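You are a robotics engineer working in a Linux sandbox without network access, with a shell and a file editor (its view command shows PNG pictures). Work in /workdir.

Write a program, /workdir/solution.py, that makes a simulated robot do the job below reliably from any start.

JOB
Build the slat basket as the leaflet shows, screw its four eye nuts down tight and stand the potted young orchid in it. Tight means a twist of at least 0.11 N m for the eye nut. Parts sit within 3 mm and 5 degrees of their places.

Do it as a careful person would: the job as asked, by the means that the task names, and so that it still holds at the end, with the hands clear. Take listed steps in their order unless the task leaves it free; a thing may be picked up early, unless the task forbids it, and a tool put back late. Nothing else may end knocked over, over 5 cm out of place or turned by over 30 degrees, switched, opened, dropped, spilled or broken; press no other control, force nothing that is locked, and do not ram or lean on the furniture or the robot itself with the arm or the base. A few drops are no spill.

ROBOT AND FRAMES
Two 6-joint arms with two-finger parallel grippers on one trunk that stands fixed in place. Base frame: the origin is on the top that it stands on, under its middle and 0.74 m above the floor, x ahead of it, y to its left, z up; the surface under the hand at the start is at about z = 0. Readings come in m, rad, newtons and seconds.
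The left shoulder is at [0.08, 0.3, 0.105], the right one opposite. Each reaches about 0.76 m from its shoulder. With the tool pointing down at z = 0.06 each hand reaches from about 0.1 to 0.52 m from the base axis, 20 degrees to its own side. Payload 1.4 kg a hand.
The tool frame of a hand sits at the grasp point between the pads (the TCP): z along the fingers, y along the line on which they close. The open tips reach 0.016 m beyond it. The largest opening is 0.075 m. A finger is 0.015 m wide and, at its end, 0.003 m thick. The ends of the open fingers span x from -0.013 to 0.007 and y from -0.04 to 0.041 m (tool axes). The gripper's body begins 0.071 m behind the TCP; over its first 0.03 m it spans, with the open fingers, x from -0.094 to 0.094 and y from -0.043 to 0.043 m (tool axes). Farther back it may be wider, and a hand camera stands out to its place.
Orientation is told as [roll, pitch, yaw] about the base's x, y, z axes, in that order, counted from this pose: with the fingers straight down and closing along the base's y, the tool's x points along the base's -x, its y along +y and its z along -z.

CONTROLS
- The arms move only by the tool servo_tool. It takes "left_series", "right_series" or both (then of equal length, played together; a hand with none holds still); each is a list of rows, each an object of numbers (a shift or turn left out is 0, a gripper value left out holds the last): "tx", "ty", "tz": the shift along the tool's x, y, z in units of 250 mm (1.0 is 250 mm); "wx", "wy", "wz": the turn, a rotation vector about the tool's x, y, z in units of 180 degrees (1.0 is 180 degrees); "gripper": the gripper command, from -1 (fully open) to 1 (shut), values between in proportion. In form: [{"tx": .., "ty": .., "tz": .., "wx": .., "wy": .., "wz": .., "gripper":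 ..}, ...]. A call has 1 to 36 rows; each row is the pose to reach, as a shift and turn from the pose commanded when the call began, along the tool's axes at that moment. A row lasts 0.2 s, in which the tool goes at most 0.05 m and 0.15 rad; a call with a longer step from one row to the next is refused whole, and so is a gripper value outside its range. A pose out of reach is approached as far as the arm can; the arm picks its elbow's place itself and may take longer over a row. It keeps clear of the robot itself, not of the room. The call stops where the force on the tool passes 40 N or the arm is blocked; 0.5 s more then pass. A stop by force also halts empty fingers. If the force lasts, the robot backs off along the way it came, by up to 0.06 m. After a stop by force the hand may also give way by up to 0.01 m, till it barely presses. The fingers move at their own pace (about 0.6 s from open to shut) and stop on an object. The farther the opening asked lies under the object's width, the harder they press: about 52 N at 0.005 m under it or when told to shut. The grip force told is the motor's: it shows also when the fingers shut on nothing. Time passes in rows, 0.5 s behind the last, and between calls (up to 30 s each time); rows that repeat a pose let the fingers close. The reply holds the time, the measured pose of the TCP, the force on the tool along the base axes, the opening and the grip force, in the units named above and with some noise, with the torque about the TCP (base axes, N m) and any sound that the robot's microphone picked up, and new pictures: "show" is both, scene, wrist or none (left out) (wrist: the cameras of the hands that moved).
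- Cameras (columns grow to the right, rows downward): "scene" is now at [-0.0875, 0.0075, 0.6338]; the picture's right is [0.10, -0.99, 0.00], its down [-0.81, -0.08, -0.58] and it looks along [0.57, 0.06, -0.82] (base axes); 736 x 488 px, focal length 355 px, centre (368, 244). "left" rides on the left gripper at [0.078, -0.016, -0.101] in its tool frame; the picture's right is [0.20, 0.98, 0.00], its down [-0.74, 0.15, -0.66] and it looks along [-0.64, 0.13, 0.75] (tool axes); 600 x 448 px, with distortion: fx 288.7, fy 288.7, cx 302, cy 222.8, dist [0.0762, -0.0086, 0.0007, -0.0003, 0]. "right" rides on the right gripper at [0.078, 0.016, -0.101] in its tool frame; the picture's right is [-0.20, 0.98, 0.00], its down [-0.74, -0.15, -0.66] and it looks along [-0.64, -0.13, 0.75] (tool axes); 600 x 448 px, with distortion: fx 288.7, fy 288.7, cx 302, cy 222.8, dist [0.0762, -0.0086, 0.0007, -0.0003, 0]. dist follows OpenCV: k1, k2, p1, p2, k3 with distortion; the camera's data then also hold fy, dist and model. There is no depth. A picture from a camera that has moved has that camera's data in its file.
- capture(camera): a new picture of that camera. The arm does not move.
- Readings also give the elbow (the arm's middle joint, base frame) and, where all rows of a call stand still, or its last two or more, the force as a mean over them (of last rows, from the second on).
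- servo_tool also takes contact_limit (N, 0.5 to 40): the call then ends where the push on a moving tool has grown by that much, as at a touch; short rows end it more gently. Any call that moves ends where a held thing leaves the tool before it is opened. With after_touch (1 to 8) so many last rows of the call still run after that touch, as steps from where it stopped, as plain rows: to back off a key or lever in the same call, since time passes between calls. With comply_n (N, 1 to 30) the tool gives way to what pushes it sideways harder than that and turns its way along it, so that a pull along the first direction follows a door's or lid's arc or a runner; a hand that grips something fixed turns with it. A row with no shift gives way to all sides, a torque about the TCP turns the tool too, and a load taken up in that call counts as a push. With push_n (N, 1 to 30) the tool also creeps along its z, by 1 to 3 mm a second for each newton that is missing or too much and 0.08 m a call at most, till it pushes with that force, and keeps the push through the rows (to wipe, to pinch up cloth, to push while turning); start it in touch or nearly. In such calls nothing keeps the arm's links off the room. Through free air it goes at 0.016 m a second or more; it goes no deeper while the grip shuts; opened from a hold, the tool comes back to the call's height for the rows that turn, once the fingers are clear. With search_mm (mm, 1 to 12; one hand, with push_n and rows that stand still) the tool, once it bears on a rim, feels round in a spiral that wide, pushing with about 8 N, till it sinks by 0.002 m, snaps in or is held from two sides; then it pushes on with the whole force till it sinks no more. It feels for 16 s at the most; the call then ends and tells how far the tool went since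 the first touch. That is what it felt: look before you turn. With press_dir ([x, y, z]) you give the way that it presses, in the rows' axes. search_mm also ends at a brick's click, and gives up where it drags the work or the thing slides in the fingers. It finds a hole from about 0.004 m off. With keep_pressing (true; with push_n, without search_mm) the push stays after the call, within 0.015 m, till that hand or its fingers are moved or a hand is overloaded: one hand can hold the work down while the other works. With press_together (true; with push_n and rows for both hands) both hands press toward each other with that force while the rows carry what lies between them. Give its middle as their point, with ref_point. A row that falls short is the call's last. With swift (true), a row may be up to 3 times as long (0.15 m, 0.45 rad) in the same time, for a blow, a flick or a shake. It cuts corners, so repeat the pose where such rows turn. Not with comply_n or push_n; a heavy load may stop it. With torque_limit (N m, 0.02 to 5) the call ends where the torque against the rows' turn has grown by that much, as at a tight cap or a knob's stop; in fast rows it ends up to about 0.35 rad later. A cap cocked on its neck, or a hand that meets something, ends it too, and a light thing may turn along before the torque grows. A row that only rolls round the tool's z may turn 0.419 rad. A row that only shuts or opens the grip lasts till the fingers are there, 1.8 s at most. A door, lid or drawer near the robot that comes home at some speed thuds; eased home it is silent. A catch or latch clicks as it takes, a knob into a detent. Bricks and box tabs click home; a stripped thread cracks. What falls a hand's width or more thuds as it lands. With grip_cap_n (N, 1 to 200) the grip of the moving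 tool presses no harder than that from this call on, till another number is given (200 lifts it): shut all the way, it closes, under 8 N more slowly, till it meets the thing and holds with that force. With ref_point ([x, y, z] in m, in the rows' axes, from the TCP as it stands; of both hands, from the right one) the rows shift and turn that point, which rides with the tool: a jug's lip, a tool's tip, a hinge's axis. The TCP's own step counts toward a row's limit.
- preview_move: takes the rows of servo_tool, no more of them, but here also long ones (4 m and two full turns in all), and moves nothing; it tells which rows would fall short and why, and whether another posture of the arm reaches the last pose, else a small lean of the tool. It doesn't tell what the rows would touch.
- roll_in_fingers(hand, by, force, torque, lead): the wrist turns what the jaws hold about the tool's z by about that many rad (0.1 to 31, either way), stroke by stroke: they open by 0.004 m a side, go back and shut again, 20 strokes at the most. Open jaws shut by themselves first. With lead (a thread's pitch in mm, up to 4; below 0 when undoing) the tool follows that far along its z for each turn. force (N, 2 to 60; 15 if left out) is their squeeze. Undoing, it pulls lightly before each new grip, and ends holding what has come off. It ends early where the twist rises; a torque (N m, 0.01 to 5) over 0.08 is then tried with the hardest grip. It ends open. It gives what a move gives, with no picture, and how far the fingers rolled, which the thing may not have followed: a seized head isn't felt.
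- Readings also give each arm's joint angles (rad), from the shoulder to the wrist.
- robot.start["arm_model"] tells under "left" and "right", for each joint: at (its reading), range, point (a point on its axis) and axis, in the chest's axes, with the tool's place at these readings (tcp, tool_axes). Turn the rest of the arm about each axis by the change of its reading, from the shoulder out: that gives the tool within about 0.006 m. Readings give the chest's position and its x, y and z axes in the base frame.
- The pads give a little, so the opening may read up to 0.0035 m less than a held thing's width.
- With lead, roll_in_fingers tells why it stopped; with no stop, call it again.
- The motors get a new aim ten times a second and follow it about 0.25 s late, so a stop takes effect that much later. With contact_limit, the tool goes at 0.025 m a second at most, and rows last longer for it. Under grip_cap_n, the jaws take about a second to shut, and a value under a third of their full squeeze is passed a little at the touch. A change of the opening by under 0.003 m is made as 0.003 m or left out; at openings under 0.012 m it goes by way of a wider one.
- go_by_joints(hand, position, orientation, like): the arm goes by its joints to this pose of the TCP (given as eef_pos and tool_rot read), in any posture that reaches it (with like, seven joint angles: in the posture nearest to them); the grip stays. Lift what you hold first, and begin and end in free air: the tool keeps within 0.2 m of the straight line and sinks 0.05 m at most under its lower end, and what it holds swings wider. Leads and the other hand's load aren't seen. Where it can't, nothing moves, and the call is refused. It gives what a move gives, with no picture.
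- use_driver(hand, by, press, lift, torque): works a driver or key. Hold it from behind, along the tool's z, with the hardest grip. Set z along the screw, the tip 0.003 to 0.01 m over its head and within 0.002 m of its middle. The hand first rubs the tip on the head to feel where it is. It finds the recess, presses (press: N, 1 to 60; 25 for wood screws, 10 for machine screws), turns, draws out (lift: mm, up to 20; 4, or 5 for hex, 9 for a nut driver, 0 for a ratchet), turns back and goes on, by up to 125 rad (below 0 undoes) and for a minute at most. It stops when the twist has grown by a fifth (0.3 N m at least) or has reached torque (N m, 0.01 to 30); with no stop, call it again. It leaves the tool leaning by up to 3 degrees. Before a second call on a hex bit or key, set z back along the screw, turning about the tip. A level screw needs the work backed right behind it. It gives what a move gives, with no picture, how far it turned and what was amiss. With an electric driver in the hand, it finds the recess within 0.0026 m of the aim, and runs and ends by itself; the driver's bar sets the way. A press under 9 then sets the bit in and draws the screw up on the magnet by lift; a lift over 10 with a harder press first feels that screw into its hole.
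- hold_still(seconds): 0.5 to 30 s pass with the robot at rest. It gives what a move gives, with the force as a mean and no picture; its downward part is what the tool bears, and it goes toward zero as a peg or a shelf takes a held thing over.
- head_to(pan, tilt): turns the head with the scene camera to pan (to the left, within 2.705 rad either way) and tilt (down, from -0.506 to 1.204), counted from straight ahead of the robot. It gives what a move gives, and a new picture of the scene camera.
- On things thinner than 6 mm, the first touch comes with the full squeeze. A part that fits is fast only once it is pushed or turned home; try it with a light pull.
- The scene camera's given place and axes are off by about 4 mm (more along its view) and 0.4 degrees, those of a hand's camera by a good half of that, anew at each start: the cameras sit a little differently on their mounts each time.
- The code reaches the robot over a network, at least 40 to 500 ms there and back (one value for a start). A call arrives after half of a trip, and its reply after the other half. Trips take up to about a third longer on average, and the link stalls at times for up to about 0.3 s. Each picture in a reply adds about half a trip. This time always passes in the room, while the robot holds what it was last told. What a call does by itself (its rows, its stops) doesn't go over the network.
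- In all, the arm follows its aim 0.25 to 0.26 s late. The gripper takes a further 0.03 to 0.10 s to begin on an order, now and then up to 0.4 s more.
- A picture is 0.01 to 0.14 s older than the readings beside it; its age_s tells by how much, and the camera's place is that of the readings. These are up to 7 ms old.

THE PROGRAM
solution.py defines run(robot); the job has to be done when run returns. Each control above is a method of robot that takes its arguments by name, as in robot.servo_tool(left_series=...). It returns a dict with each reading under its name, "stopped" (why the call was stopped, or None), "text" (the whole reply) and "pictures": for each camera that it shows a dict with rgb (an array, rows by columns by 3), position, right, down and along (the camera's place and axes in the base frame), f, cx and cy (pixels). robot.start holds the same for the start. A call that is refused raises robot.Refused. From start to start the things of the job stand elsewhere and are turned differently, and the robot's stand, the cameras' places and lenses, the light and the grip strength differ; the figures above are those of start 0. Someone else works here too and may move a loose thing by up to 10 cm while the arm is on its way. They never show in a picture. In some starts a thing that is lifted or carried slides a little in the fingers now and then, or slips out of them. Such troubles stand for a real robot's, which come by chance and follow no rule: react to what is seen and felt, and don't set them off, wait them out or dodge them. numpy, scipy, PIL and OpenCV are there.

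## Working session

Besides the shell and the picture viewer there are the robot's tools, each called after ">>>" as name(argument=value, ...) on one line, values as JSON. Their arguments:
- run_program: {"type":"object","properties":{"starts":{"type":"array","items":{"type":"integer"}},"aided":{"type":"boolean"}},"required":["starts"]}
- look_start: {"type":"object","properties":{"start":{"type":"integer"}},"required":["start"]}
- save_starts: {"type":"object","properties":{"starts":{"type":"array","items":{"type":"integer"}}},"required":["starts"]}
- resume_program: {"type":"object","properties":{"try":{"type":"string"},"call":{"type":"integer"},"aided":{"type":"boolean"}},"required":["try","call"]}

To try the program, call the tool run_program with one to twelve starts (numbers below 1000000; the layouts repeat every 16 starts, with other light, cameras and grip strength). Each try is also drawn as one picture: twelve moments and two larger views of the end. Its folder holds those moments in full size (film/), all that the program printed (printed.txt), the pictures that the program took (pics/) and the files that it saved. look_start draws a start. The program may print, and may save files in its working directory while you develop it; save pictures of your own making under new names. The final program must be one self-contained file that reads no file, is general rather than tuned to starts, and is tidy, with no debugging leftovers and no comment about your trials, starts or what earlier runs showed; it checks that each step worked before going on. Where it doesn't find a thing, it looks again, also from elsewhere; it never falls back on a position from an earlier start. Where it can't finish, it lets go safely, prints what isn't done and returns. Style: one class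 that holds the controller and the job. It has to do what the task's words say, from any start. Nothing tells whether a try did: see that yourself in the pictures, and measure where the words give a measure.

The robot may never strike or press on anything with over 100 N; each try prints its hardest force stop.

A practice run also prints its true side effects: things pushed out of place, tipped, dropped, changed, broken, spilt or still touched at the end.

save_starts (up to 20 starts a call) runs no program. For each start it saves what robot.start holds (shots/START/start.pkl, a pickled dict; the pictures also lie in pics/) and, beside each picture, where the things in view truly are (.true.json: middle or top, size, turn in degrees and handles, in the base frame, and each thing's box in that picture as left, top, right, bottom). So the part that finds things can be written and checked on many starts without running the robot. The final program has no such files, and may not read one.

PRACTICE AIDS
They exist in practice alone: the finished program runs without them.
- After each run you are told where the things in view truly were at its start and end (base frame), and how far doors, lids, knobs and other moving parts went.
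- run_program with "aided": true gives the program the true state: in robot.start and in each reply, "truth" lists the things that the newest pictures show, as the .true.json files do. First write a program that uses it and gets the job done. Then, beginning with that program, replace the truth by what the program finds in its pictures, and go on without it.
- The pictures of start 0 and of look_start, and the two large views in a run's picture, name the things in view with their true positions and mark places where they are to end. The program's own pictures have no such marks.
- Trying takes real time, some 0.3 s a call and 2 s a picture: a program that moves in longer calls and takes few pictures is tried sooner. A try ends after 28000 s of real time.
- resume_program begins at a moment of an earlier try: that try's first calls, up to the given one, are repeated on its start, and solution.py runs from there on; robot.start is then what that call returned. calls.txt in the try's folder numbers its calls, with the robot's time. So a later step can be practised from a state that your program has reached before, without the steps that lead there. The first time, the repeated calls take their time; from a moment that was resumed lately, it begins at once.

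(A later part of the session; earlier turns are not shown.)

```bash
cd /workdir; wc -l src/*.py; cat solution.py; cat dev/tr.py
```

```text
   61 src/_head.py
  237 src/a_geometry.py
  170 src/a_kit.py
  332 src/b_vision.py
  198 src/m_arm.py
  205 src/n_world.py
  194 src/o_plan.py
  394 src/p_job.py
 1791 total
import sys; sys.path.insert(0,'/workdir/dev')
def run(robot):
    from tr import go
    go(robot,2600)
"""Tracing harness for development tries."""
from exp import watchdog, quiet, readlog
from dbg import *
import core, sys, time, traceback, functools
ALLF=[f for fs in FORMS.values() for f in fs[:2]]+[FLOOR]+[f for fs in FORMS.values() for f in fs[2:]]
class Pk(pickle.Pickler):
    def persistent_id(s,o):
        for k,f in enumerate(ALLF):
            if o is f: return ('f',k)
            if o is f.shape: return ('s',k)
class Up(pickle.Unpickler):
    def persistent_load(s,p): return ALLF[p[1]] if p[0]=='f' else ALLF[p[1]].shape
def ps(P):
    return '(%.1f,%.1f,%.1f y%.0f t%.0f)'%(*(P[:3,3]*1000),np.degrees(yaw_of(P)),np.degrees(np.arccos(np.clip(abs(P[2,2]),0,1))))
def br(a):
    if isinstance(a,np.ndarray) and a.shape==(4,4): return ps(a)
    if isinstance(a,SimpleNamespace):
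        if hasattr(a,'form'): return a.form.kind+('~' if a.form.becomes else '')+(ps(a.pose) if a.pose is not None else '')
        if hasattr(a,'edges') and hasattr(a,'pose'): return show(a)+ps(a.pose)
        if hasattr(a,'rgb'): return 'view'
        return getattr(a,'kind','ns')
    if isinstance(a,(tuple,list)): return '['+' '.join(map(br,a))[:400]+']'
    if isinstance(a,(float,np.floating)): return '%.4f'%a
    if isinstance(a,np.ndarray): return str(a.round(4).ravel()[:6])
    if callable(a): return 'fn'
    return str(a)
class T(BasketBuilder):
    n=0; idle=0; depth=0; truth=None; notes=()
    def p(s,*a): print('%4d %6.1f'%(s.n,s.reply['time_s']),' '*s.depth+' '.join(map(str,a)))
    def call(s,control,**kw):
        r=super().call(control,**kw); s.n+=1
        if r.get('truth'): s.truth=r['truth']
        slim={k:v for k,v in r.items() if k not in('pictures','text','arm_model')}
        with open('log.pkl','ab') as f: pickle.dump((s.n,control,{k:v for k,v in kw.items() if 'series' not in k},slim),f)
        h=next((h for h in HANDS if h+'_series' in kw),None)
        if h:
            std=('time_s','left_','right_','chest','head pan')
            ex=[l[:160] for l in r['text'].split('\n') if l and not l.startswith(std) and 'joints allow' not in l and 'picture' not in l and 'stops so far' not in l]
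            rows=kw[h+'_series']
            s.p('.',h[0].upper(),len(rows),{k:v for k,v in kw.items() if 'series' not in k and k!='show'} or '',ps(s.tool(h)),'F',r[h+'_force'],'Tz',r[h+'_wrist_torque'][2],'w',r[h+'_grip_width'],ex or '')
        return r
    def shot(s,view,items,text):
        cv2.imwrite('v%04d_%s.jpg'%(s.n,text.split()[0]),draw(view,items,scale=1.5,text='%d %s'%(s.n,text)),[1,85])
    def true_near(s,kind,pose):
        if not s.truth: return ''
        key={'nut':'eye nut'}.get(kind,kind); c=place(pose,[0,0,0.0183 if kind=='nut' else 0])
        T_=[t for t in s.truth if key in t['name']]
        if not T_: return ''
        t=min(T_,key=lambda t:norm(c[:2]-t['centre'][:2]))
        return 'TRUE d(%.1f,%.1f) z%.1f yaw%.0f tilt%.0f'%(*(1000*(c[:2]-t['centre'][:2])),1000*t['centre'][2],t['yaw'],t['tilt'])
    def sight(s,view,thing,*a,**k):
        fit=super().sight(view,thing,*a,**k); P=fit.pose if fit else thing.pose
        s.p('sight',thing.form.kind,br(fit),'moved',(offset(thing.pose,P)[3:]*1000).round(1),s.true_near(thing.form.kind,P))
        load=s.arms[view.hand].load
        s.shot(view,[(thing.shape,P)]+([(load.shape,view.tool@load.held)] if load else []),thing.form.kind.split()[-1]+' '+show(fit)); return fit
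    def sight_load(s,view):
        load=s.arms[view.hand].load; old=load.held; ok=super().sight_load(view); e=offset(old,load.held)
        s.p('sight_load',bool(ok),np.degrees(e[:3]).round(1),(e[3:]*1000).round(1))
        s.shot(view,[(load.shape,view.tool@load.held)],'load %s'%bool(ok)); return ok
    def find_parts(s,view,*a,**k):
        op=view.open.copy(); r=super().find_parts(view,*a,**k); view=SimpleNamespace(**{**view.__dict__,'open':op})
        s.p('parts',[br(p)+'%.2f'%getattr(p,'merit',0) for p in s.parts],'missing',[s.missing(k) for k in COUNTS])
        s.shot(view,[(t.shape,t.pose) for t in s.things()],'parts'); return r
    def look(s,hand):
        v=super().look(hand); pic=s.reply['pictures'][hand]
        with open('lk%04d.pkl'%s.n,'wb') as f: Pk(f).dump(({k:({a:b for a,b in x.items() if a not in('pictures','truth')} if k=='reply' else x) for k,x in s.__dict__.items() if k not in('robot','fixtures')},hand,{**pic,'rgb':cv2.imencode('.png',np.asarray(pic['rgb']),[16,1])[1]}))
        return v
    def turned_over(s,view,thing):
        if 'slat' in thing.form.kind: s.p('holes',holes_show(view,thing.pose))
        return super().turned_over(view,thing)
    def dump(s):
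        with open('st%04d.pkl'%s.n,'wb') as f: Pk(f).dump({k:({a:b for a,b in v.items() if a!='pictures'} if k=='reply' else v) for k,v in s.__dict__.items() if k!='robot'})
def traced(name):
    f=getattr(BasketBuilder,name)
    @functools.wraps(f)
    def g(s,*a,**k):
        if name in STEP: s.dump()
        s.p('>',name,*map(br,a)); s.depth+=1; t0=time.process_time()
        try: r=f(s,*a,**k)
        except Exception as e:
            if not getattr(e,'told',0):
                e.told=1; s.p('!!',type(e).__name__,str(e)[:300]); s.notes+=('%d %s: %s'%(s.n,name,str(e)[:90]),)
                if not isinstance(e,Setback): traceback.print_exc(file=sys.stdout)
            raise
        finally: s.depth-=1
        if r is not None: s.p('<',name,br(r),'cpu %.1f'%(time.process_time()-t0))
        return r
    setattr(T,name,g)
STEP=('resume_nut','set_up_floor','add','survey','put_down')
for name in STEP+('calibrate','search','take','grasp','lay','choose_site','choose_grip','choose_way','choose_spot','compare','onto_rods','thread_slat','screw','stand_orchid','lower','park','gauge','inspect','find_basket'):
    if hasattr(BasketBuilder,name): traced(name)
def go(robot,limit=4000,resume=None,cls=None,hack=None):
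    watchdog(limit); real=sys.stdout; quiet(); t0=time.time(); cls=cls or T
    if resume:
        s=cls.__new__(cls); s.__dict__.update(Up(open('/workdir/runs/'+resume,'rb')).load()); s.robot=robot; s.reply={**s.reply,**robot.start,'pictures':{}}; s.notes=()
        s.basket.__dict__.setdefault('loose',False); s.__dict__.setdefault('dismissed',[]); feet(s)
    else: s=cls(robot)
    if hack: hack(s)
    try: s.build()
    except BaseException: traceback.print_exc(file=sys.stdout); s.notes+=(traceback.format_exc()[-300:],)
    sys.stdout=real; print('calls',s.n,'sim %.0f real %.0f'%(s.reply['time_s'],time.time()-t0),'left',s.unused); print('\n'.join(s.notes[:12]))
def feet(s):
    for a in s.arms.values(): a.foot=a.base-a.shift
    return s
def state(f):
    s=BasketBuilder.__new__(BasketBuilder); s.__dict__.update(Up(open(f,'rb')).load()); return feet(s)
def view_at(run,n,later=False):
    """State at the step that holds call n (arm errors from the next dump), and that call's view."""
    import glob
    d=glob.glob('/workdir/runs/%s*'%run)[0]; L=readlog(d+'/log.pkl'); S=sorted(glob.glob(d+'/st*.pkl')); at=[int(f[-8:-4]) for f in S]
    k=max(i for i,a in enumerate(at) if a<n); s=state(S[k]); nx=state(S[min(k+1,len(S)-1)])
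    for h in HANDS:
        s.arms[h]=nx.arms[h]; s.arms[h].__dict__.setdefault('shift',np.zeros(3)); s.arms[h].__dict__.setdefault('shunned',[]); s.arms[h].load=None
    P=[f for f in sorted(glob.glob(d+'/pics/*.png'),key=lambda f:int(os.path.basename(f).split('_')[0])) if not os.path.basename(f).startswith('000')]
    C=[e for e in L if e[1] in('head_to','capture') or e[2].get('show')=='wrist']
    i=[e[0] for e in C].index(n); cam=P[i].split('_')[-1][:-4]; pic=load(P[i]); s.reply={**C[i][3],'pictures':{cam:pic}}
    if cam=='scene':
        v=make_view(pic,picture_pose(pic)); s.hide_robot(v)
    else: v=s.look(cam)
    return s,v

def look_at(run,n):
    """State just before the look at call n, and that view."""
    import glob
    d,hand,pic=Up(open(glob.glob('/workdir/runs/%s*/lk%04d.pkl'%(run,n))[0],'rb')).load(); s=BasketBuilder.__new__(BasketBuilder); s.__dict__.update(d)
    s.reply['pictures']={hand:{**pic,'rgb':cv2.imdecode(pic['rgb'],1)}}; return feet(s),s.look(hand)
```

```bash
cd /workdir; cat src/_head.py src/a_geometry.py src/a_kit.py
```

```text
"""Build the slat basket, screw its eye nuts down and stand the orchid in it."""
import itertools
from types import SimpleNamespace

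import cv2
import numpy as np
from numpy.linalg import inv, norm
from scipy.optimize import least_squares
from scipy.spatial.transform import Rotation

# The kit, in metres.
LENGTH, WIDTH, LAYER = 0.134, 0.016, 0.015
SPAN, ROD_TOP, FLOOR_TOP, STACK_TOP = 0.104, 0.097, 0.03, 0.09
RODS = np.array([(-1, -1), (-1, 1), (1, 1), (1, -1)]) * SPAN / 2
COLLAR, COLLAR_HEIGHT = 0.0173, 0.0083
EYE_HEIGHT, EYE_RADIUS, EYE_WIRE = 0.0226, 0.01055, 0.00245
POT_FOOT, POT_MOUTH, POT_RIM, POT_HEIGHT, ORCHID_HEIGHT = 0.0219, 0.0246, 0.0269, 0.072, 0.12
NOTHING, PALE, DARK, BRASS, GREEN, ANY = range(6)

EYE = np.eye(3)
UP = EYE[2]
DOWN = np.diag([-1.0, 1.0, -1.0])  # the tool pointing down and closing along y
BALL = np.array(list(itertools.product((-0.7, 0.7), repeat=3)) + [*EYE, *-EYE])
SKIN = 0.0002  # shapes hide what lies this far inside their surface
EDGE_NOISE = 0.6  # pixels
SURE, LIKELY = 1.6, 1.3  # the least merit, out of 2, of a part that is found anew, and of what is expected

# Maps of the table top, seen from above.
CELL = 0.004
GRID = np.stack(np.meshgrid(np.arange(-0.3, 0.9, CELL), np.arange(-0.9, 0.9, CELL), [0.0], indexing='ij'), -1)[:, :, 0]
MARGINS = {0.003: 60, 0.01: 7, 0.024: 1}  # the cost of coming this close to something

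# The hands, in the tool's frame: what they hide from their camera, and what they may bump with.
HANDS = ('left', 'right')
WIDEST, TIP = 0.075, 0.0165
FINGER = np.array([(0.006, 0, TIP), (0.006, 0.003, TIP), (-0.003, 0, TIP), (-0.003, 0.003, TIP),
                   (0.007, 0.006, -0.012), (-0.03, 0, -0.014), (0.007, 0.025, -0.05), (0.007, 0.025, -0.075),
                   (0.007, 0, -0.075), (-0.07, 0, -0.055), (-0.07, 0.025, -0.06), (-0.07, 0, -0.075)])
RAIL = np.array(list(itertools.product((-0.08, 0.007), (-0.05, 0.05), (-0.062, -0.1))))
FINGER_EDGES = np.vstack([np.linspace((-0.008, 0.002, TIP), (-0.096, 0.012, -0.0527), 7),
                          np.linspace((0.008, 0.002, TIP), (0.008, 0.02, -0.0527), 4)])
PALM = np.array([*itertools.product((-0.096, -0.045, 0.01), (-0.05, 0, 0.05), (-0.066,)),
                 *itertools.product((0.07, 0.1015), (-0.03, 0, 0.03), (-0.1085,)),
                 (0.04, 0, -0.1), (0.115, 0, -0.135), (-0.096, 0, -0.11), (-0.096, 0, -0.18), (0.01, 0, -0.18)])
PARKED = np.array([0, -0.5, 1.25, 0.9, 0, 0])

# How far an arm may be from its readings: joint zeros, sag, camera mount (standard deviations),
# and the play of its joints from one pose to the next.
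ERROR_SIZES = np.r_[[0.02] * 3, [0.04] * 3, [0.03] * 4, [0.004] * 3, [0.0016] * 3]
PLAY = np.array([0.0025, 0.001, 0.001, 0.002, 0.002, 0.002])

BLOCKED = 45  # a cost from which on something is hit
DETOUR = 6  # the cost of setting a part down on the way to grip it anew
PATIENCE = 14  # so many steps in a row may bring the job no further
STIFFNESS = 4000  # N for each m that the aim lies beyond what the tool touches, at most
PUSH = 26  # N with which a hand bears on a nut
SEATED, TIGHT = 0.13, 0.2  # twists in N m as read: from which a nut is down, and up to which it is turned on


class Setback(Exception):
    """A step went wrong; the program looks round anew and tries again."""
# ---------------------------------------------------------------- poses

def turn(vector):
    """Rotation matrix (or a stack of them) of a rotation vector."""
    return Rotation.from_rotvec(vector).as_matrix()


def rotvec(matrix):
    return Rotation.from_matrix(matrix).as_rotvec()


def about(axis, angle):
    """Rotation about the x, y or z axis (0, 1, 2); the angle may be an array."""
    angle = np.asarray(angle, float)
    i, j = (axis + 1) % 3, (axis + 2) % 3
    matrix = np.zeros(angle.shape + (3, 3))
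    matrix[..., axis, axis] = 1
    matrix[..., i, i] = matrix[..., j, j] = np.cos(angle)
    matrix[..., j, i] = np.sin(angle)
    matrix[..., i, j] = -np.sin(angle)
    return matrix


def frame(rotation=EYE, origin=(0, 0, 0)):
    """4 x 4 pose (or a stack of them)."""
    rotation, origin = np.asarray(rotation, float), np.asarray(origin, float)
    pose = np.zeros(np.broadcast_shapes(rotation.shape[:-2], origin.shape[:-1]) + (4, 4))
    pose[..., :3, :3], pose[..., :3, 3], pose[..., 3, 3] = rotation, origin, 1
    return pose


def flat(x, y, yaw=0.0, z=0.0):
    """Level pose; the arguments may be arrays."""
    return frame(about(2, yaw), np.stack(np.broadcast_arrays(x, y, z), axis=-1))


def grounded(pose):
    """The level pose on the table under this one."""
    return flat(*pose[:2, 3], yaw_of(pose))


def yaw_of(pose):
    return np.arctan2(pose[1, 0], pose[0, 0])


def wrap(angle, period=2 * np.pi):
    return (angle + period / 2) % period - period / 2


def unit(vectors):
    return vectors / np.maximum(norm(vectors, axis=-1, keepdims=True), 1e-12)


def place(pose, points):
    """Points given in a frame, in the frame's parent."""
    return np.asarray(points) @ np.swapaxes(pose[..., :3, :3], -1, -2) + (
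        pose[..., None, :3, 3] if pose.ndim > 2 else pose[:3, 3])


def nudge(pose, step):
    """The pose turned about its own origin by step[:3] and shifted by step[3:] (base axes)."""
    step = np.asarray(step, float)
    return frame(turn(step[..., :3]) @ pose[:3, :3], pose[:3, 3] + step[..., 3:])


def offset(pose, target):
    """The step that nudges the pose onto the target."""
    return np.r_[rotvec(target[:3, :3] @ pose[:3, :3].T), target[:3, 3] - pose[:3, 3]]


def raised(pose, height):
    return flat(0, 0, 0, height) @ pose


def apart(first, second):
    """Distance along the table between two poses."""
    return norm(first[..., :2, 3] - second[..., :2, 3], axis=-1)


def spread(tilt, yaw, side, height):
    """Covariance of a step, from its standard deviations."""
    return np.diag(np.square([tilt, tilt, yaw, side, side, height]))


# ---------------------------------------------------------------- arms

def arm_geometry(start, hand):
    """Link vectors and joint ranges of an arm, with the same signs for both arms."""
    model = start['arm_model'][hand]
    used = [0, 1, 3, 4, 5, 6]
    axes = np.array(model['axis'])[used]
    sign = np.sign([axes[0, 2], 1, 1, 1, axes[4, 0], axes[5, 2]])
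    zero = np.array([0, 0, 0, 0, np.pi / 2, 0])
    at = (np.array(model['at'])[used] - zero) * sign
    limits = np.sort((np.array(model['range'])[used] - zero[:, None]) * sign[:, None], axis=1)
    chest = np.array(start['chest position'])
    points = np.array(model['point'])[used] + chest
    wrist = points[5] + axes[5] * np.dot(points[4] - points[5], axes[5])
    base = points[0] * [1, 1, 0]
    chain = (np.array([points[1], points[2], points[3], wrist]) - base) @ about(2, at[0])
    pitch = np.cumsum(at[1:4])
    links = [chain[0]] + [(chain[i + 1] - chain[i]) @ about(1, pitch[i]) for i in range(3)]
    tool = np.array(model['tool_axes']) @ (np.array(model['tcp']) + chest - wrist)
    return SimpleNamespace(foot=base, base=base, links=np.array(links) * [1, 0, 1], tool=tool, ranges=limits, limits=limits)


def forward(arm, angles):
    """Tool pose and the places of shoulder, elbow, forearm's end and wrist."""
    angles = np.asarray(angles, float)
    swing = about(2, angles[..., 0])
    pitch = np.cumsum(angles[..., 1:4], axis=-1)
    points = [arm.base + swing @ arm.links[0]]
    for i in range(3):
        points.append(points[-1] + swing @ about(1, pitch[..., i]) @ arm.links[i + 1])
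    rotation = (swing @ about(1, pitch[..., 2] - np.pi) @ about(0, angles[..., 4])
                @ about(2, angles[..., 5]) @ DOWN)
    return frame(rotation, points[-1] + rotation @ arm.tool), np.stack(points, axis=-2)


def inverse(arm, pose):
    """Joint angles (elbow up) and their least distance from a limit; below 0 out of reach."""
    rotation = pose[..., :3, :3]
    wrist = pose[..., :3, 3] - rotation @ arm.tool - arm.base
    swing = np.arctan2(wrist[..., 1], wrist[..., 0])
    rest = about(2, -swing) @ rotation @ DOWN
    lean = -np.arcsin(np.clip(rest[..., 1, 2], -1, 1))
    roll = np.arctan2(rest[..., 1, 0], rest[..., 1, 1])
    pitch = np.arctan2(rest[..., 0, 2], rest[..., 2, 2]) + np.pi
    shoulder, upper, fore, last = arm.links[:, 0] + 1j * arm.links[:, 2]
    span = np.hypot(wrist[..., 0], wrist[..., 1]) + 1j * wrist[..., 2] - shoulder - last * np.exp(-1j * pitch)
    cosine = (abs(span) ** 2 - abs(upper) ** 2 - abs(fore) ** 2) / (2 * abs(upper) * abs(fore))
    bend = np.arccos(np.clip(cosine, -1, 1))
    elbow = wrap(bend + np.angle(fore / upper) - np.pi / 2) + np.pi / 2
    lift = -np.angle(span / (upper + fore * np.exp(-1j * elbow)))
    angles = np.stack([swing, lift, elbow, wrap(pitch - lift - elbow), lean, roll], axis=-1)
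    margin = np.minimum(angles - arm.limits[:, 0], arm.limits[:, 1] - angles).min(axis=-1)
    return angles, np.where(abs(cosine) < 0.95, margin, -1.0)


def true_angles(arm, angles, errors):
    """Where the joints are when the motors read these angles: zero errors and sag under weight."""
    tool, points = forward(arm, angles)
    hand = tool[..., :3, 3] - tool[..., :3, :3] @ arm.tool * 0.7
    outward = about(2, angles[..., 0])[..., :, 0]
    levers = np.einsum('...ij,...j->...i', hand[..., None, :] - points[..., :3, :], outward)
    true = angles + errors[:6]
    true[..., 1:4] += errors[6:9] * (levers - [0.3, 0.25, 0.0])
    true[..., 4] -= errors[9] * np.sin(angles[..., 4])
    return true


def camera_pose(arm, angles, errors):
    mount = nudge(arm.mount, errors[10:16])
    return forward(arm, true_angles(arm, angles, errors))[0] @ mount


# ---------------------------------------------------------------- shapes

def solid(boxes=(), drums=(), hoops=(), circles=()):
    """A shape of boxes (middle, half size, colour), upright drums (x, y, bottom, top, radius, colour)
    and hoops in the x-z plane (height, radius, wire radius, colour). Level circles (x, y, z, radius,
    facing up or down, with a wall or painted) mark its round edges."""
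    shape = SimpleNamespace(boxes=[(np.array(c, float), np.array(h, float), k) for c, h, k in boxes],
                            drums=list(drums), beads=[], pieces=[])
    edges, wires = [np.zeros((0, 12))], [np.zeros((0, 7))]
    for middle, half, _ in shape.boxes:
        steps = [np.linspace(-size, size, 2 + int(size / 0.015)) for size in half]
        shape.pieces.append(middle + list(itertools.product(*steps)))
        for a in range(3):
            b, c = (a + 1) % 3, (a + 2) % 3
            along = np.linspace(-1, 1, max(3, round(half[a] / 0.003))) * (half[a] - 0.003)
            for first, second in itertools.product((EYE[b], -EYE[b]), (EYE[c], -EYE[c])):
                points = middle + (first + second) * half + along[:, None] * EYE[a]
                edges.append(np.c_[points, np.tile(np.r_[EYE[a], first, second], (len(along), 1))])
    for x, y, z, radius, face, wall in circles:
        ring = about(2, np.linspace(0, 2 * np.pi, 12 + int(radius / 0.0006), endpoint=False))
        edges.append(np.c_[[x, y, z] + radius * ring[:, :, 0], ring[:, :, 1],
                           np.tile(face * UP, (len(ring), 1)), ring[:, :, 0] * wall])
    octagon = about(2, np.arange(8) * np.pi / 4)[:, :, 0]
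    for x, y, low, high, radius, colour in drums:
        shape.pieces.append(np.vstack([[x, y, z] + radius * octagon for z in (low, high)]))
        if colour != ANY:
            heights = np.linspace(low + 0.001, high - 0.001, max(4, round((high - low) / 0.003)))
            wires.append([[x, y, z, 0, 0, 1, radius] for z in heights])
    for height, radius, wire, colour in hoops:
        ring = about(1, np.linspace(0, 2 * np.pi, 40, endpoint=False))
        centres = height * UP + radius * ring[:, :, 0]
        wires.append(np.c_[centres, ring[:, :, 2], np.full(len(ring), wire)])
        shape.beads.append((centres, wire, colour))
        shape.pieces.append(np.vstack([(centres + wire * (ring[:, :, 0] + side * EYE[1]))[::5] for side in (-1, 1)]))
    shape.edges, shape.wires = np.vstack(edges), np.vstack(wires)
    return shape


def cast(shape, eye, points):
    """For the rays from the eye through the points: how far each gets (1 at its point), and the
    colour that it meets."""
    rays = points - eye
    rays = np.where(abs(rays) < 1e-9, 1e-9, rays)
    reach, colours = np.full(len(rays), np.inf), np.full(len(rays), NOTHING)

    def meet(enter, leave, colour):
        nearer = (enter < leave) & (enter > 0) & (enter < reach)
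        reach[nearer], colours[nearer] = enter[nearer], colour

    for middle, half, colour in shape.boxes:
        ends = np.array([middle - half + SKIN - eye, middle + half - SKIN - eye])[:, None] / rays
        meet(ends.min(0).max(1), ends.max(0).min(1), colour)
    for x, y, low, high, radius, colour in shape.drums:
        to_axis, square = np.array([x, y]) - eye[:2], (rays[:, :2] ** 2).sum(1)
        nearest = rays[:, :2] @ to_axis / square
        half = np.sqrt(np.maximum(nearest ** 2 - (to_axis @ to_axis - (radius - SKIN) ** 2) / square, 0))
        ends = np.array([[low + SKIN - eye[2]], [high - SKIN - eye[2]]]) / rays[:, 2]
        meet(np.maximum(nearest - half, ends.min(0)), np.minimum(nearest + half, ends.max(0)), colour)
    for centres, radius, colour in shape.beads:
        square = (rays ** 2).sum(1)[:, None]
        nearest = rays @ (centres - eye).T / square
        half = nearest ** 2 - (((centres - eye) ** 2).sum(1) - (radius - SKIN) ** 2) / square
        meet(np.where(half > 0, nearest - np.sqrt(abs(half)), np.inf).min(1), np.inf, colour)
    return reach, colours


def outline(shape, eye):
    """Points and tangents of the edges and contours that can be seen from the eye."""
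    points, tangents, first, second = np.split(shape.edges, 4, axis=1)
    sight = unit(eye - points)
    facing = np.array([(sight * first).sum(1), (sight * second).sum(1)])
    least = np.where(second.any(1), facing.min(0), facing[0] - 0.15)
    keep = (facing.max(0) > 0) & ((least > 0.15) | (least < 0) & second.any(1))
    centres, along, radius = shape.wires[:, :3], shape.wires[:, 3:6], shape.wires[:, 6:]
    across = np.cross(along, eye - centres)
    aside = radius / np.maximum(norm(across, axis=1, keepdims=True), radius)
    side, toward = unit(across) * np.sqrt(1 - aside ** 2), np.cross(unit(across), along) * aside
    points = np.vstack([points[keep], centres + radius * (toward + side), centres + radius * (toward - side)])
    tangents = np.vstack([tangents[keep], along, along])
    seen = cast(shape, eye, points)[0] > 0.998
    return points[seen], tangents[seen]
# ---------------------------------------------------------------- the kit

def slat_shape(colour):
    holes = [(side * SPAN / 2, 0, face * LAYER / 2, 0.003, face, 0) for side in (-1, 1) for face in (-1, 1)]
    return solid([((0, 0, 0), (LENGTH / 2, WIDTH / 2, LAYER / 2), colour)], circles=holes)


def layer_colour(layer):
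    return PALE if layer % 2 else DARK


def layer_kind(layer):
    return 'pale slat' if layer % 2 else 'dark slat'


def seat_pose(layer, side):
    """Where a slat belongs, in the floor's frame; layer 0 lies on the floor's boards."""
    z = FLOOR_TOP + (layer + 0.5) * LAYER
    return flat(0, side * SPAN / 2, 0, z) if layer % 2 else flat(side * SPAN / 2, 0, np.pi / 2, z)


def basket_shape(seats=(), nuts=()):
    """The floor with its rods, with slats in the given seats and nuts on the given rods."""
    half = np.array([LENGTH, WIDTH, LAYER]) / 2
    boxes = [((0, i * SPAN / 4, FLOOR_TOP - LAYER / 2), half, PALE) for i in range(-2, 3)]
    for layer, side in [(-2, -1), (-2, 1), *seats]:
        boxes.append((seat_pose(layer, side)[:3, 3], half if layer % 2 else half[[1, 0, 2]], layer_colour(layer)))
    drums = [(x, y, FLOOR_TOP, ROD_TOP - 0.002, 0.0024, BRASS) for x, y in RODS]
    eye, top = EYE_RADIUS + EYE_WIRE, STACK_TOP + COLLAR_HEIGHT
    for x, y in RODS[list(nuts)]:
        drums += [(x, y, STACK_TOP, top, COLLAR / 2, BRASS), (x, y, top, STACK_TOP + EYE_HEIGHT + eye, eye, ANY)]
    return solid(boxes, drums)


def ways_in(kind, seats, nuts):
    """The ways in which the next part of a kind can go into a basket that has these seats and rods
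    filled: for each the place it fills, and poses (in the floor's frame) that it has to pass."""
    if kind == 'orchid':
        return [(None, flat(0, 0, yaw, [FLOOR_TOP, 0.135])) for yaw in np.arange(0, 2 * np.pi, np.pi / 12)]
    if kind == 'nut':
        return [(rod, flat(*RODS[rod], yaw - np.linspace(0, np.pi + 0.4, 5), [ROD_TOP + 0.008] + 4 * [ROD_TOP]))
                for rod in range(4) if rod not in nuts for yaw in np.arange(0, 2 * np.pi, np.pi / 12)]
    empty = [seat for seat in itertools.product(range(4), (-1, 1)) if seat not in seats and layer_kind(seat[0]) == kind]
    return [(seat, flat(0, 0, 0, [0, ROD_TOP + 0.017 - seat_pose(*seat)[2, 3]]) @ seat_pose(*seat) @ flat(0, 0, flip))
            for seat in empty if seat[0] == empty[0][0] for flip in (0, np.pi)]


def nut_shape():
    return solid(drums=[(0, 0, 0, COLLAR_HEIGHT, COLLAR / 2, BRASS)], hoops=[(EYE_HEIGHT, EYE_RADIUS, EYE_WIRE, BRASS)],
                 circles=[(0, 0, 0, COLLAR / 2, -1, 1), (0, 0, COLLAR_HEIGHT, COLLAR / 2, 1, 1), (0, 0, 0, 0.0037, -1, 0)])


def pot_shape():
    """A tapered pot, in slices, with a plant of no particular look on top."""
    wall = [(0, 0, z, z + 0.006, POT_FOOT + 0.054 * (z + 0.003), DARK) for z in np.arange(10) * 0.006]
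    top = [(0, 0, 0.06, POT_HEIGHT, POT_RIM, DARK), (0, 0, 0.06, POT_HEIGHT + 0.0001, POT_MOUTH, ANY),
           (0, 0, POT_HEIGHT, ORCHID_HEIGHT, 0.018, ANY)]
    pot = solid(drums=wall + top, circles=[(0, 0, 0, POT_FOOT + 0.0002, -1, 1), (0, 0, POT_HEIGHT, POT_MOUTH, 1, 0)])
    pot.pieces = [*pot.pieces[:-1:5], pot.pieces[-1] * [1.9, 1.9, 1.04]]  # with room for its leaves and flowers
    return pot


def grips(at, yaws, tilts, leans=(0,), pad=lambda tilt: (0, 0, TIP), corner=0.0):
    """Tool poses that put a point of the pads at a point of a thing, each with how awkward it is.
    A tilt (degrees) is about the closing line and lowers the camera; a lean is about the tool's x.
    With a corner, they keep the fingers' lowest corner at that point's height."""
    poses, costs = [], []
    for yaw, tilt, lean in itertools.product(np.radians(yaws), np.radians(tilts), np.radians(leans)):
        rotation = about(2, yaw) @ about(1, -tilt) @ about(0, lean) @ DOWN
        lift = corner * (abs(np.sin(tilt)) + 2.5 * abs(np.sin(lean)))
        poses.append(frame(rotation, at + lift * UP - rotation @ pad(tilt)))
        costs.append(0.3 * abs(tilt) + 3 * abs(lean))
    return np.array(poses), np.array(costs)


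def joined(*grip_sets, extra=0):
    """Sets of grips as one, at an extra cost."""
    poses, costs = map(np.concatenate, zip(*grip_sets))
    return poses, costs + extra


def gripped(form, held):
    """How a thing sits in the tool's frame once the fingers have shut on it: midway between them,
    and square to them if it has flat faces."""
    rotation = held[:3, :3]
    if form.square:
        face = rotation[:, abs(rotation[1]).argmax()]
        rotation = turn(np.cross(face * np.sign(face[1]), EYE[1])) @ rotation
    return frame(rotation, place(held, form.middle) * [1, 0, 1] - rotation @ form.middle)


def make_form(kind, shape, rest, grip_sets, **traits):
    """A way in which a part rests on the table. Its foot is the level frame under it; rest and
    grips are given in that frame. Only the first set of grips is fit for the part's next step."""
    poses, costs = joined(*grip_sets)
    traits = {'becomes': None, 'square': True, 'touch': False, 'middle': (0, 0, 0), 'squeeze': 200, 'berth': 0,
              'favour': 0, **traits}
    form = SimpleNamespace(kind=kind, shape=shape, rest=rest, grips=inv(rest) @ poses, costs=costs,
                           fit=np.arange(len(poses)) < len(grip_sets[0][0]), **traits)
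    form.holds = np.array([gripped(form, inv(grip)) for grip in form.grips])
    return form


def slat_forms(kind, colour):
    """A slat with its holes upright, and one on its side, which is let go tipped past its corner."""
    def across(tilts, leans, along=0.0):
        return grips((along, 0, 0.0025), (0, 180), tilts, leans, corner=0.008)

    traits = dict(colour=colour, opening=0.036, width=WIDTH, hovers=(0.035,), period=np.pi,
                  play=(0.002, 0.03, 0.01, 0.003, 0.001, 0.002), patch=(LENGTH / 2, WIDTH / 2), level=0.01)
    by_an_end = joined(*(across((-25, 0, 20, 42), (0, -15, 15), along) for along in (-0.042, 0.042)), extra=2)
    awkward = joined(across((-25, 30, 42), (0, -8, 8, -15, 15)), by_an_end)
    level = make_form(kind, slat_shape(colour), flat(0, 0, 0, LAYER / 2),
                      [across((0, 10, 20), (0, -8, 8, -15, 15)), awkward], **traits)
    tipped = frame(about(0, np.radians([35, 145])), (0, 0, 0.0115))
    on_side = make_form(kind, level.shape, frame(about(0, np.pi / 2), (0, 0, WIDTH / 2)),
                        [across((0, 10, 20), (0, -8, 8)), awkward], release=tipped, becomes=level, **traits)
    return [level, on_side]


def nut_forms():
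    """A standing nut is gripped by the faces of its eye. One that lies, with its eye flat or on edge, is
    gripped with the hand tilted, so that it can be set down upright, or nearly so and left to settle."""
    def by_edges(yaws, tilts):
        return grips((0, -0.0042, 0.005), yaws, tilts, pad=lambda tilt: (0.005 * np.clip(tilt / 0.6, -1, 1), 0, 0.0135))

    def by_faces(rest, depth, yaws, tilts, leans=(0,)):
        return grips(place(rest, EYE_HEIGHT * UP), yaws, tilts, leans, lambda tilt: (0, 0, depth))

    traits = dict(colour=BRASS, middle=EYE_HEIGHT * UP, patch=(0.009, 0.009))
    faces = dict(opening=0.03, width=2 * EYE_WIRE, hovers=(0.035,), level=0.015, **traits)
    rest = np.eye(4)
    standing = make_form('nut', nut_shape(), rest,
                         [by_faces(rest, 0.007, (0, 180), (0,)), by_faces(rest, 0.007, (0, 180), (-20, 20, 35)),
                          joined(by_faces(rest, 0.009, (0, 180), (-20, 0, 20, 35), (-15, 15)), extra=3)],
                         period=np.pi, play=(0.003, 0.005, 0.006, 0.0015, 0.0012, 0.0015), **faces)
    rest, nearly = frame(about(0, np.radians(103)), (0, 0, 0.006)) @ flat(0, 0, 0, -0.0183), np.radians(17)
    lying = make_form('nut', standing.shape, rest,
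                      [joined(by_edges((90,), (47,)), by_edges((-90,), (-33,))), by_edges((90, -90), (-30, -15, 0, 15, 30)),
                       joined(by_edges((60, 120, -60, -120), (-30, -15, 0, 15, 30, 45)), extra=1.5)],
                      opening=0.045, width=2 * (EYE_RADIUS + EYE_WIRE), hovers=(0.03,), period=2 * np.pi, level=0.007,
                      play=(0.02, 0.02, 0.02, 0.0015, 0.001, 0.0015), square=False, touch=True, favour=0.03,
                      becomes=standing, release=frame(about(0, [nearly]), (0, 0, COLLAR / 2 * np.sin(nearly))), **traits)
    rest = frame(about(1, np.radians(77)), (0, 0, 0.0124)) @ flat(0, 0, 0, -0.0183)
    on_edge = make_form('nut', standing.shape, rest,
                        [joined(by_faces(rest, 0.01, (180,), (42,)), by_faces(rest, 0.01, (0,), (-27,))),
                         by_faces(rest, 0.01, (0, 180), (-15, 0, 15, 30)),
                         joined(by_faces(rest, 0.01, (0, 180), (-15, 0, 15, 30), (-15, 15)), extra=3)],
                        period=2 * np.pi, play=(0.003, 0.02, 0.006, 0.0015, 0.0012, 0.0015), becomes=standing,
                        release=np.eye(4)[None], **faces)
    return [standing, lying, on_edge]


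def pot_forms():
    def by_rim(tilts):
        return grips((0, 0, 0.066), range(0, 360, 15), tilts, pad=lambda tilt: (-0.003, 0, 0.003))

    return [make_form('orchid', pot_shape(), np.eye(4), [by_rim((18, 28)), by_rim((-15, 0, 40))], colour=DARK,
                      opening=WIDEST, width=2 * POT_RIM, hovers=(0.08, 0.03), period=0, square=False, level=0.03,
                      middle=(0, 0, 0.066), play=(0.015, 0.03, 0.001, 0.003, 0.001, 0.002),
                      patch=(0.016, 0.016), squeeze=30, berth=0.17)]


FORMS = {'orchid': pot_forms(), 'dark slat': slat_forms('dark slat', DARK),
         'pale slat': slat_forms('pale slat', PALE), 'nut': nut_forms()}
COUNTS = {'orchid': 1, 'dark slat': 4, 'pale slat': 4, 'nut': 4}
BUILT = basket_shape(list(itertools.product(range(4), (-1, 1))), range(4))
FLOOR = make_form('floor', basket_shape(), np.eye(4), [grips((0, 0, 0.019), (0, 180), (0, 10, 20, 30), (0, -6, 6), corner=0.008)],
                  colour=PALE, opening=0.022, width=WIDTH, hovers=(0.09, 0.022), period=np.pi, level=FLOOR_TOP,
                  middle=(0, 0, 0.0225), play=(0.01, 0.03, 0.005, 0.003, 0.001, 0.002), patch=(LENGTH / 2, LENGTH / 2))
```

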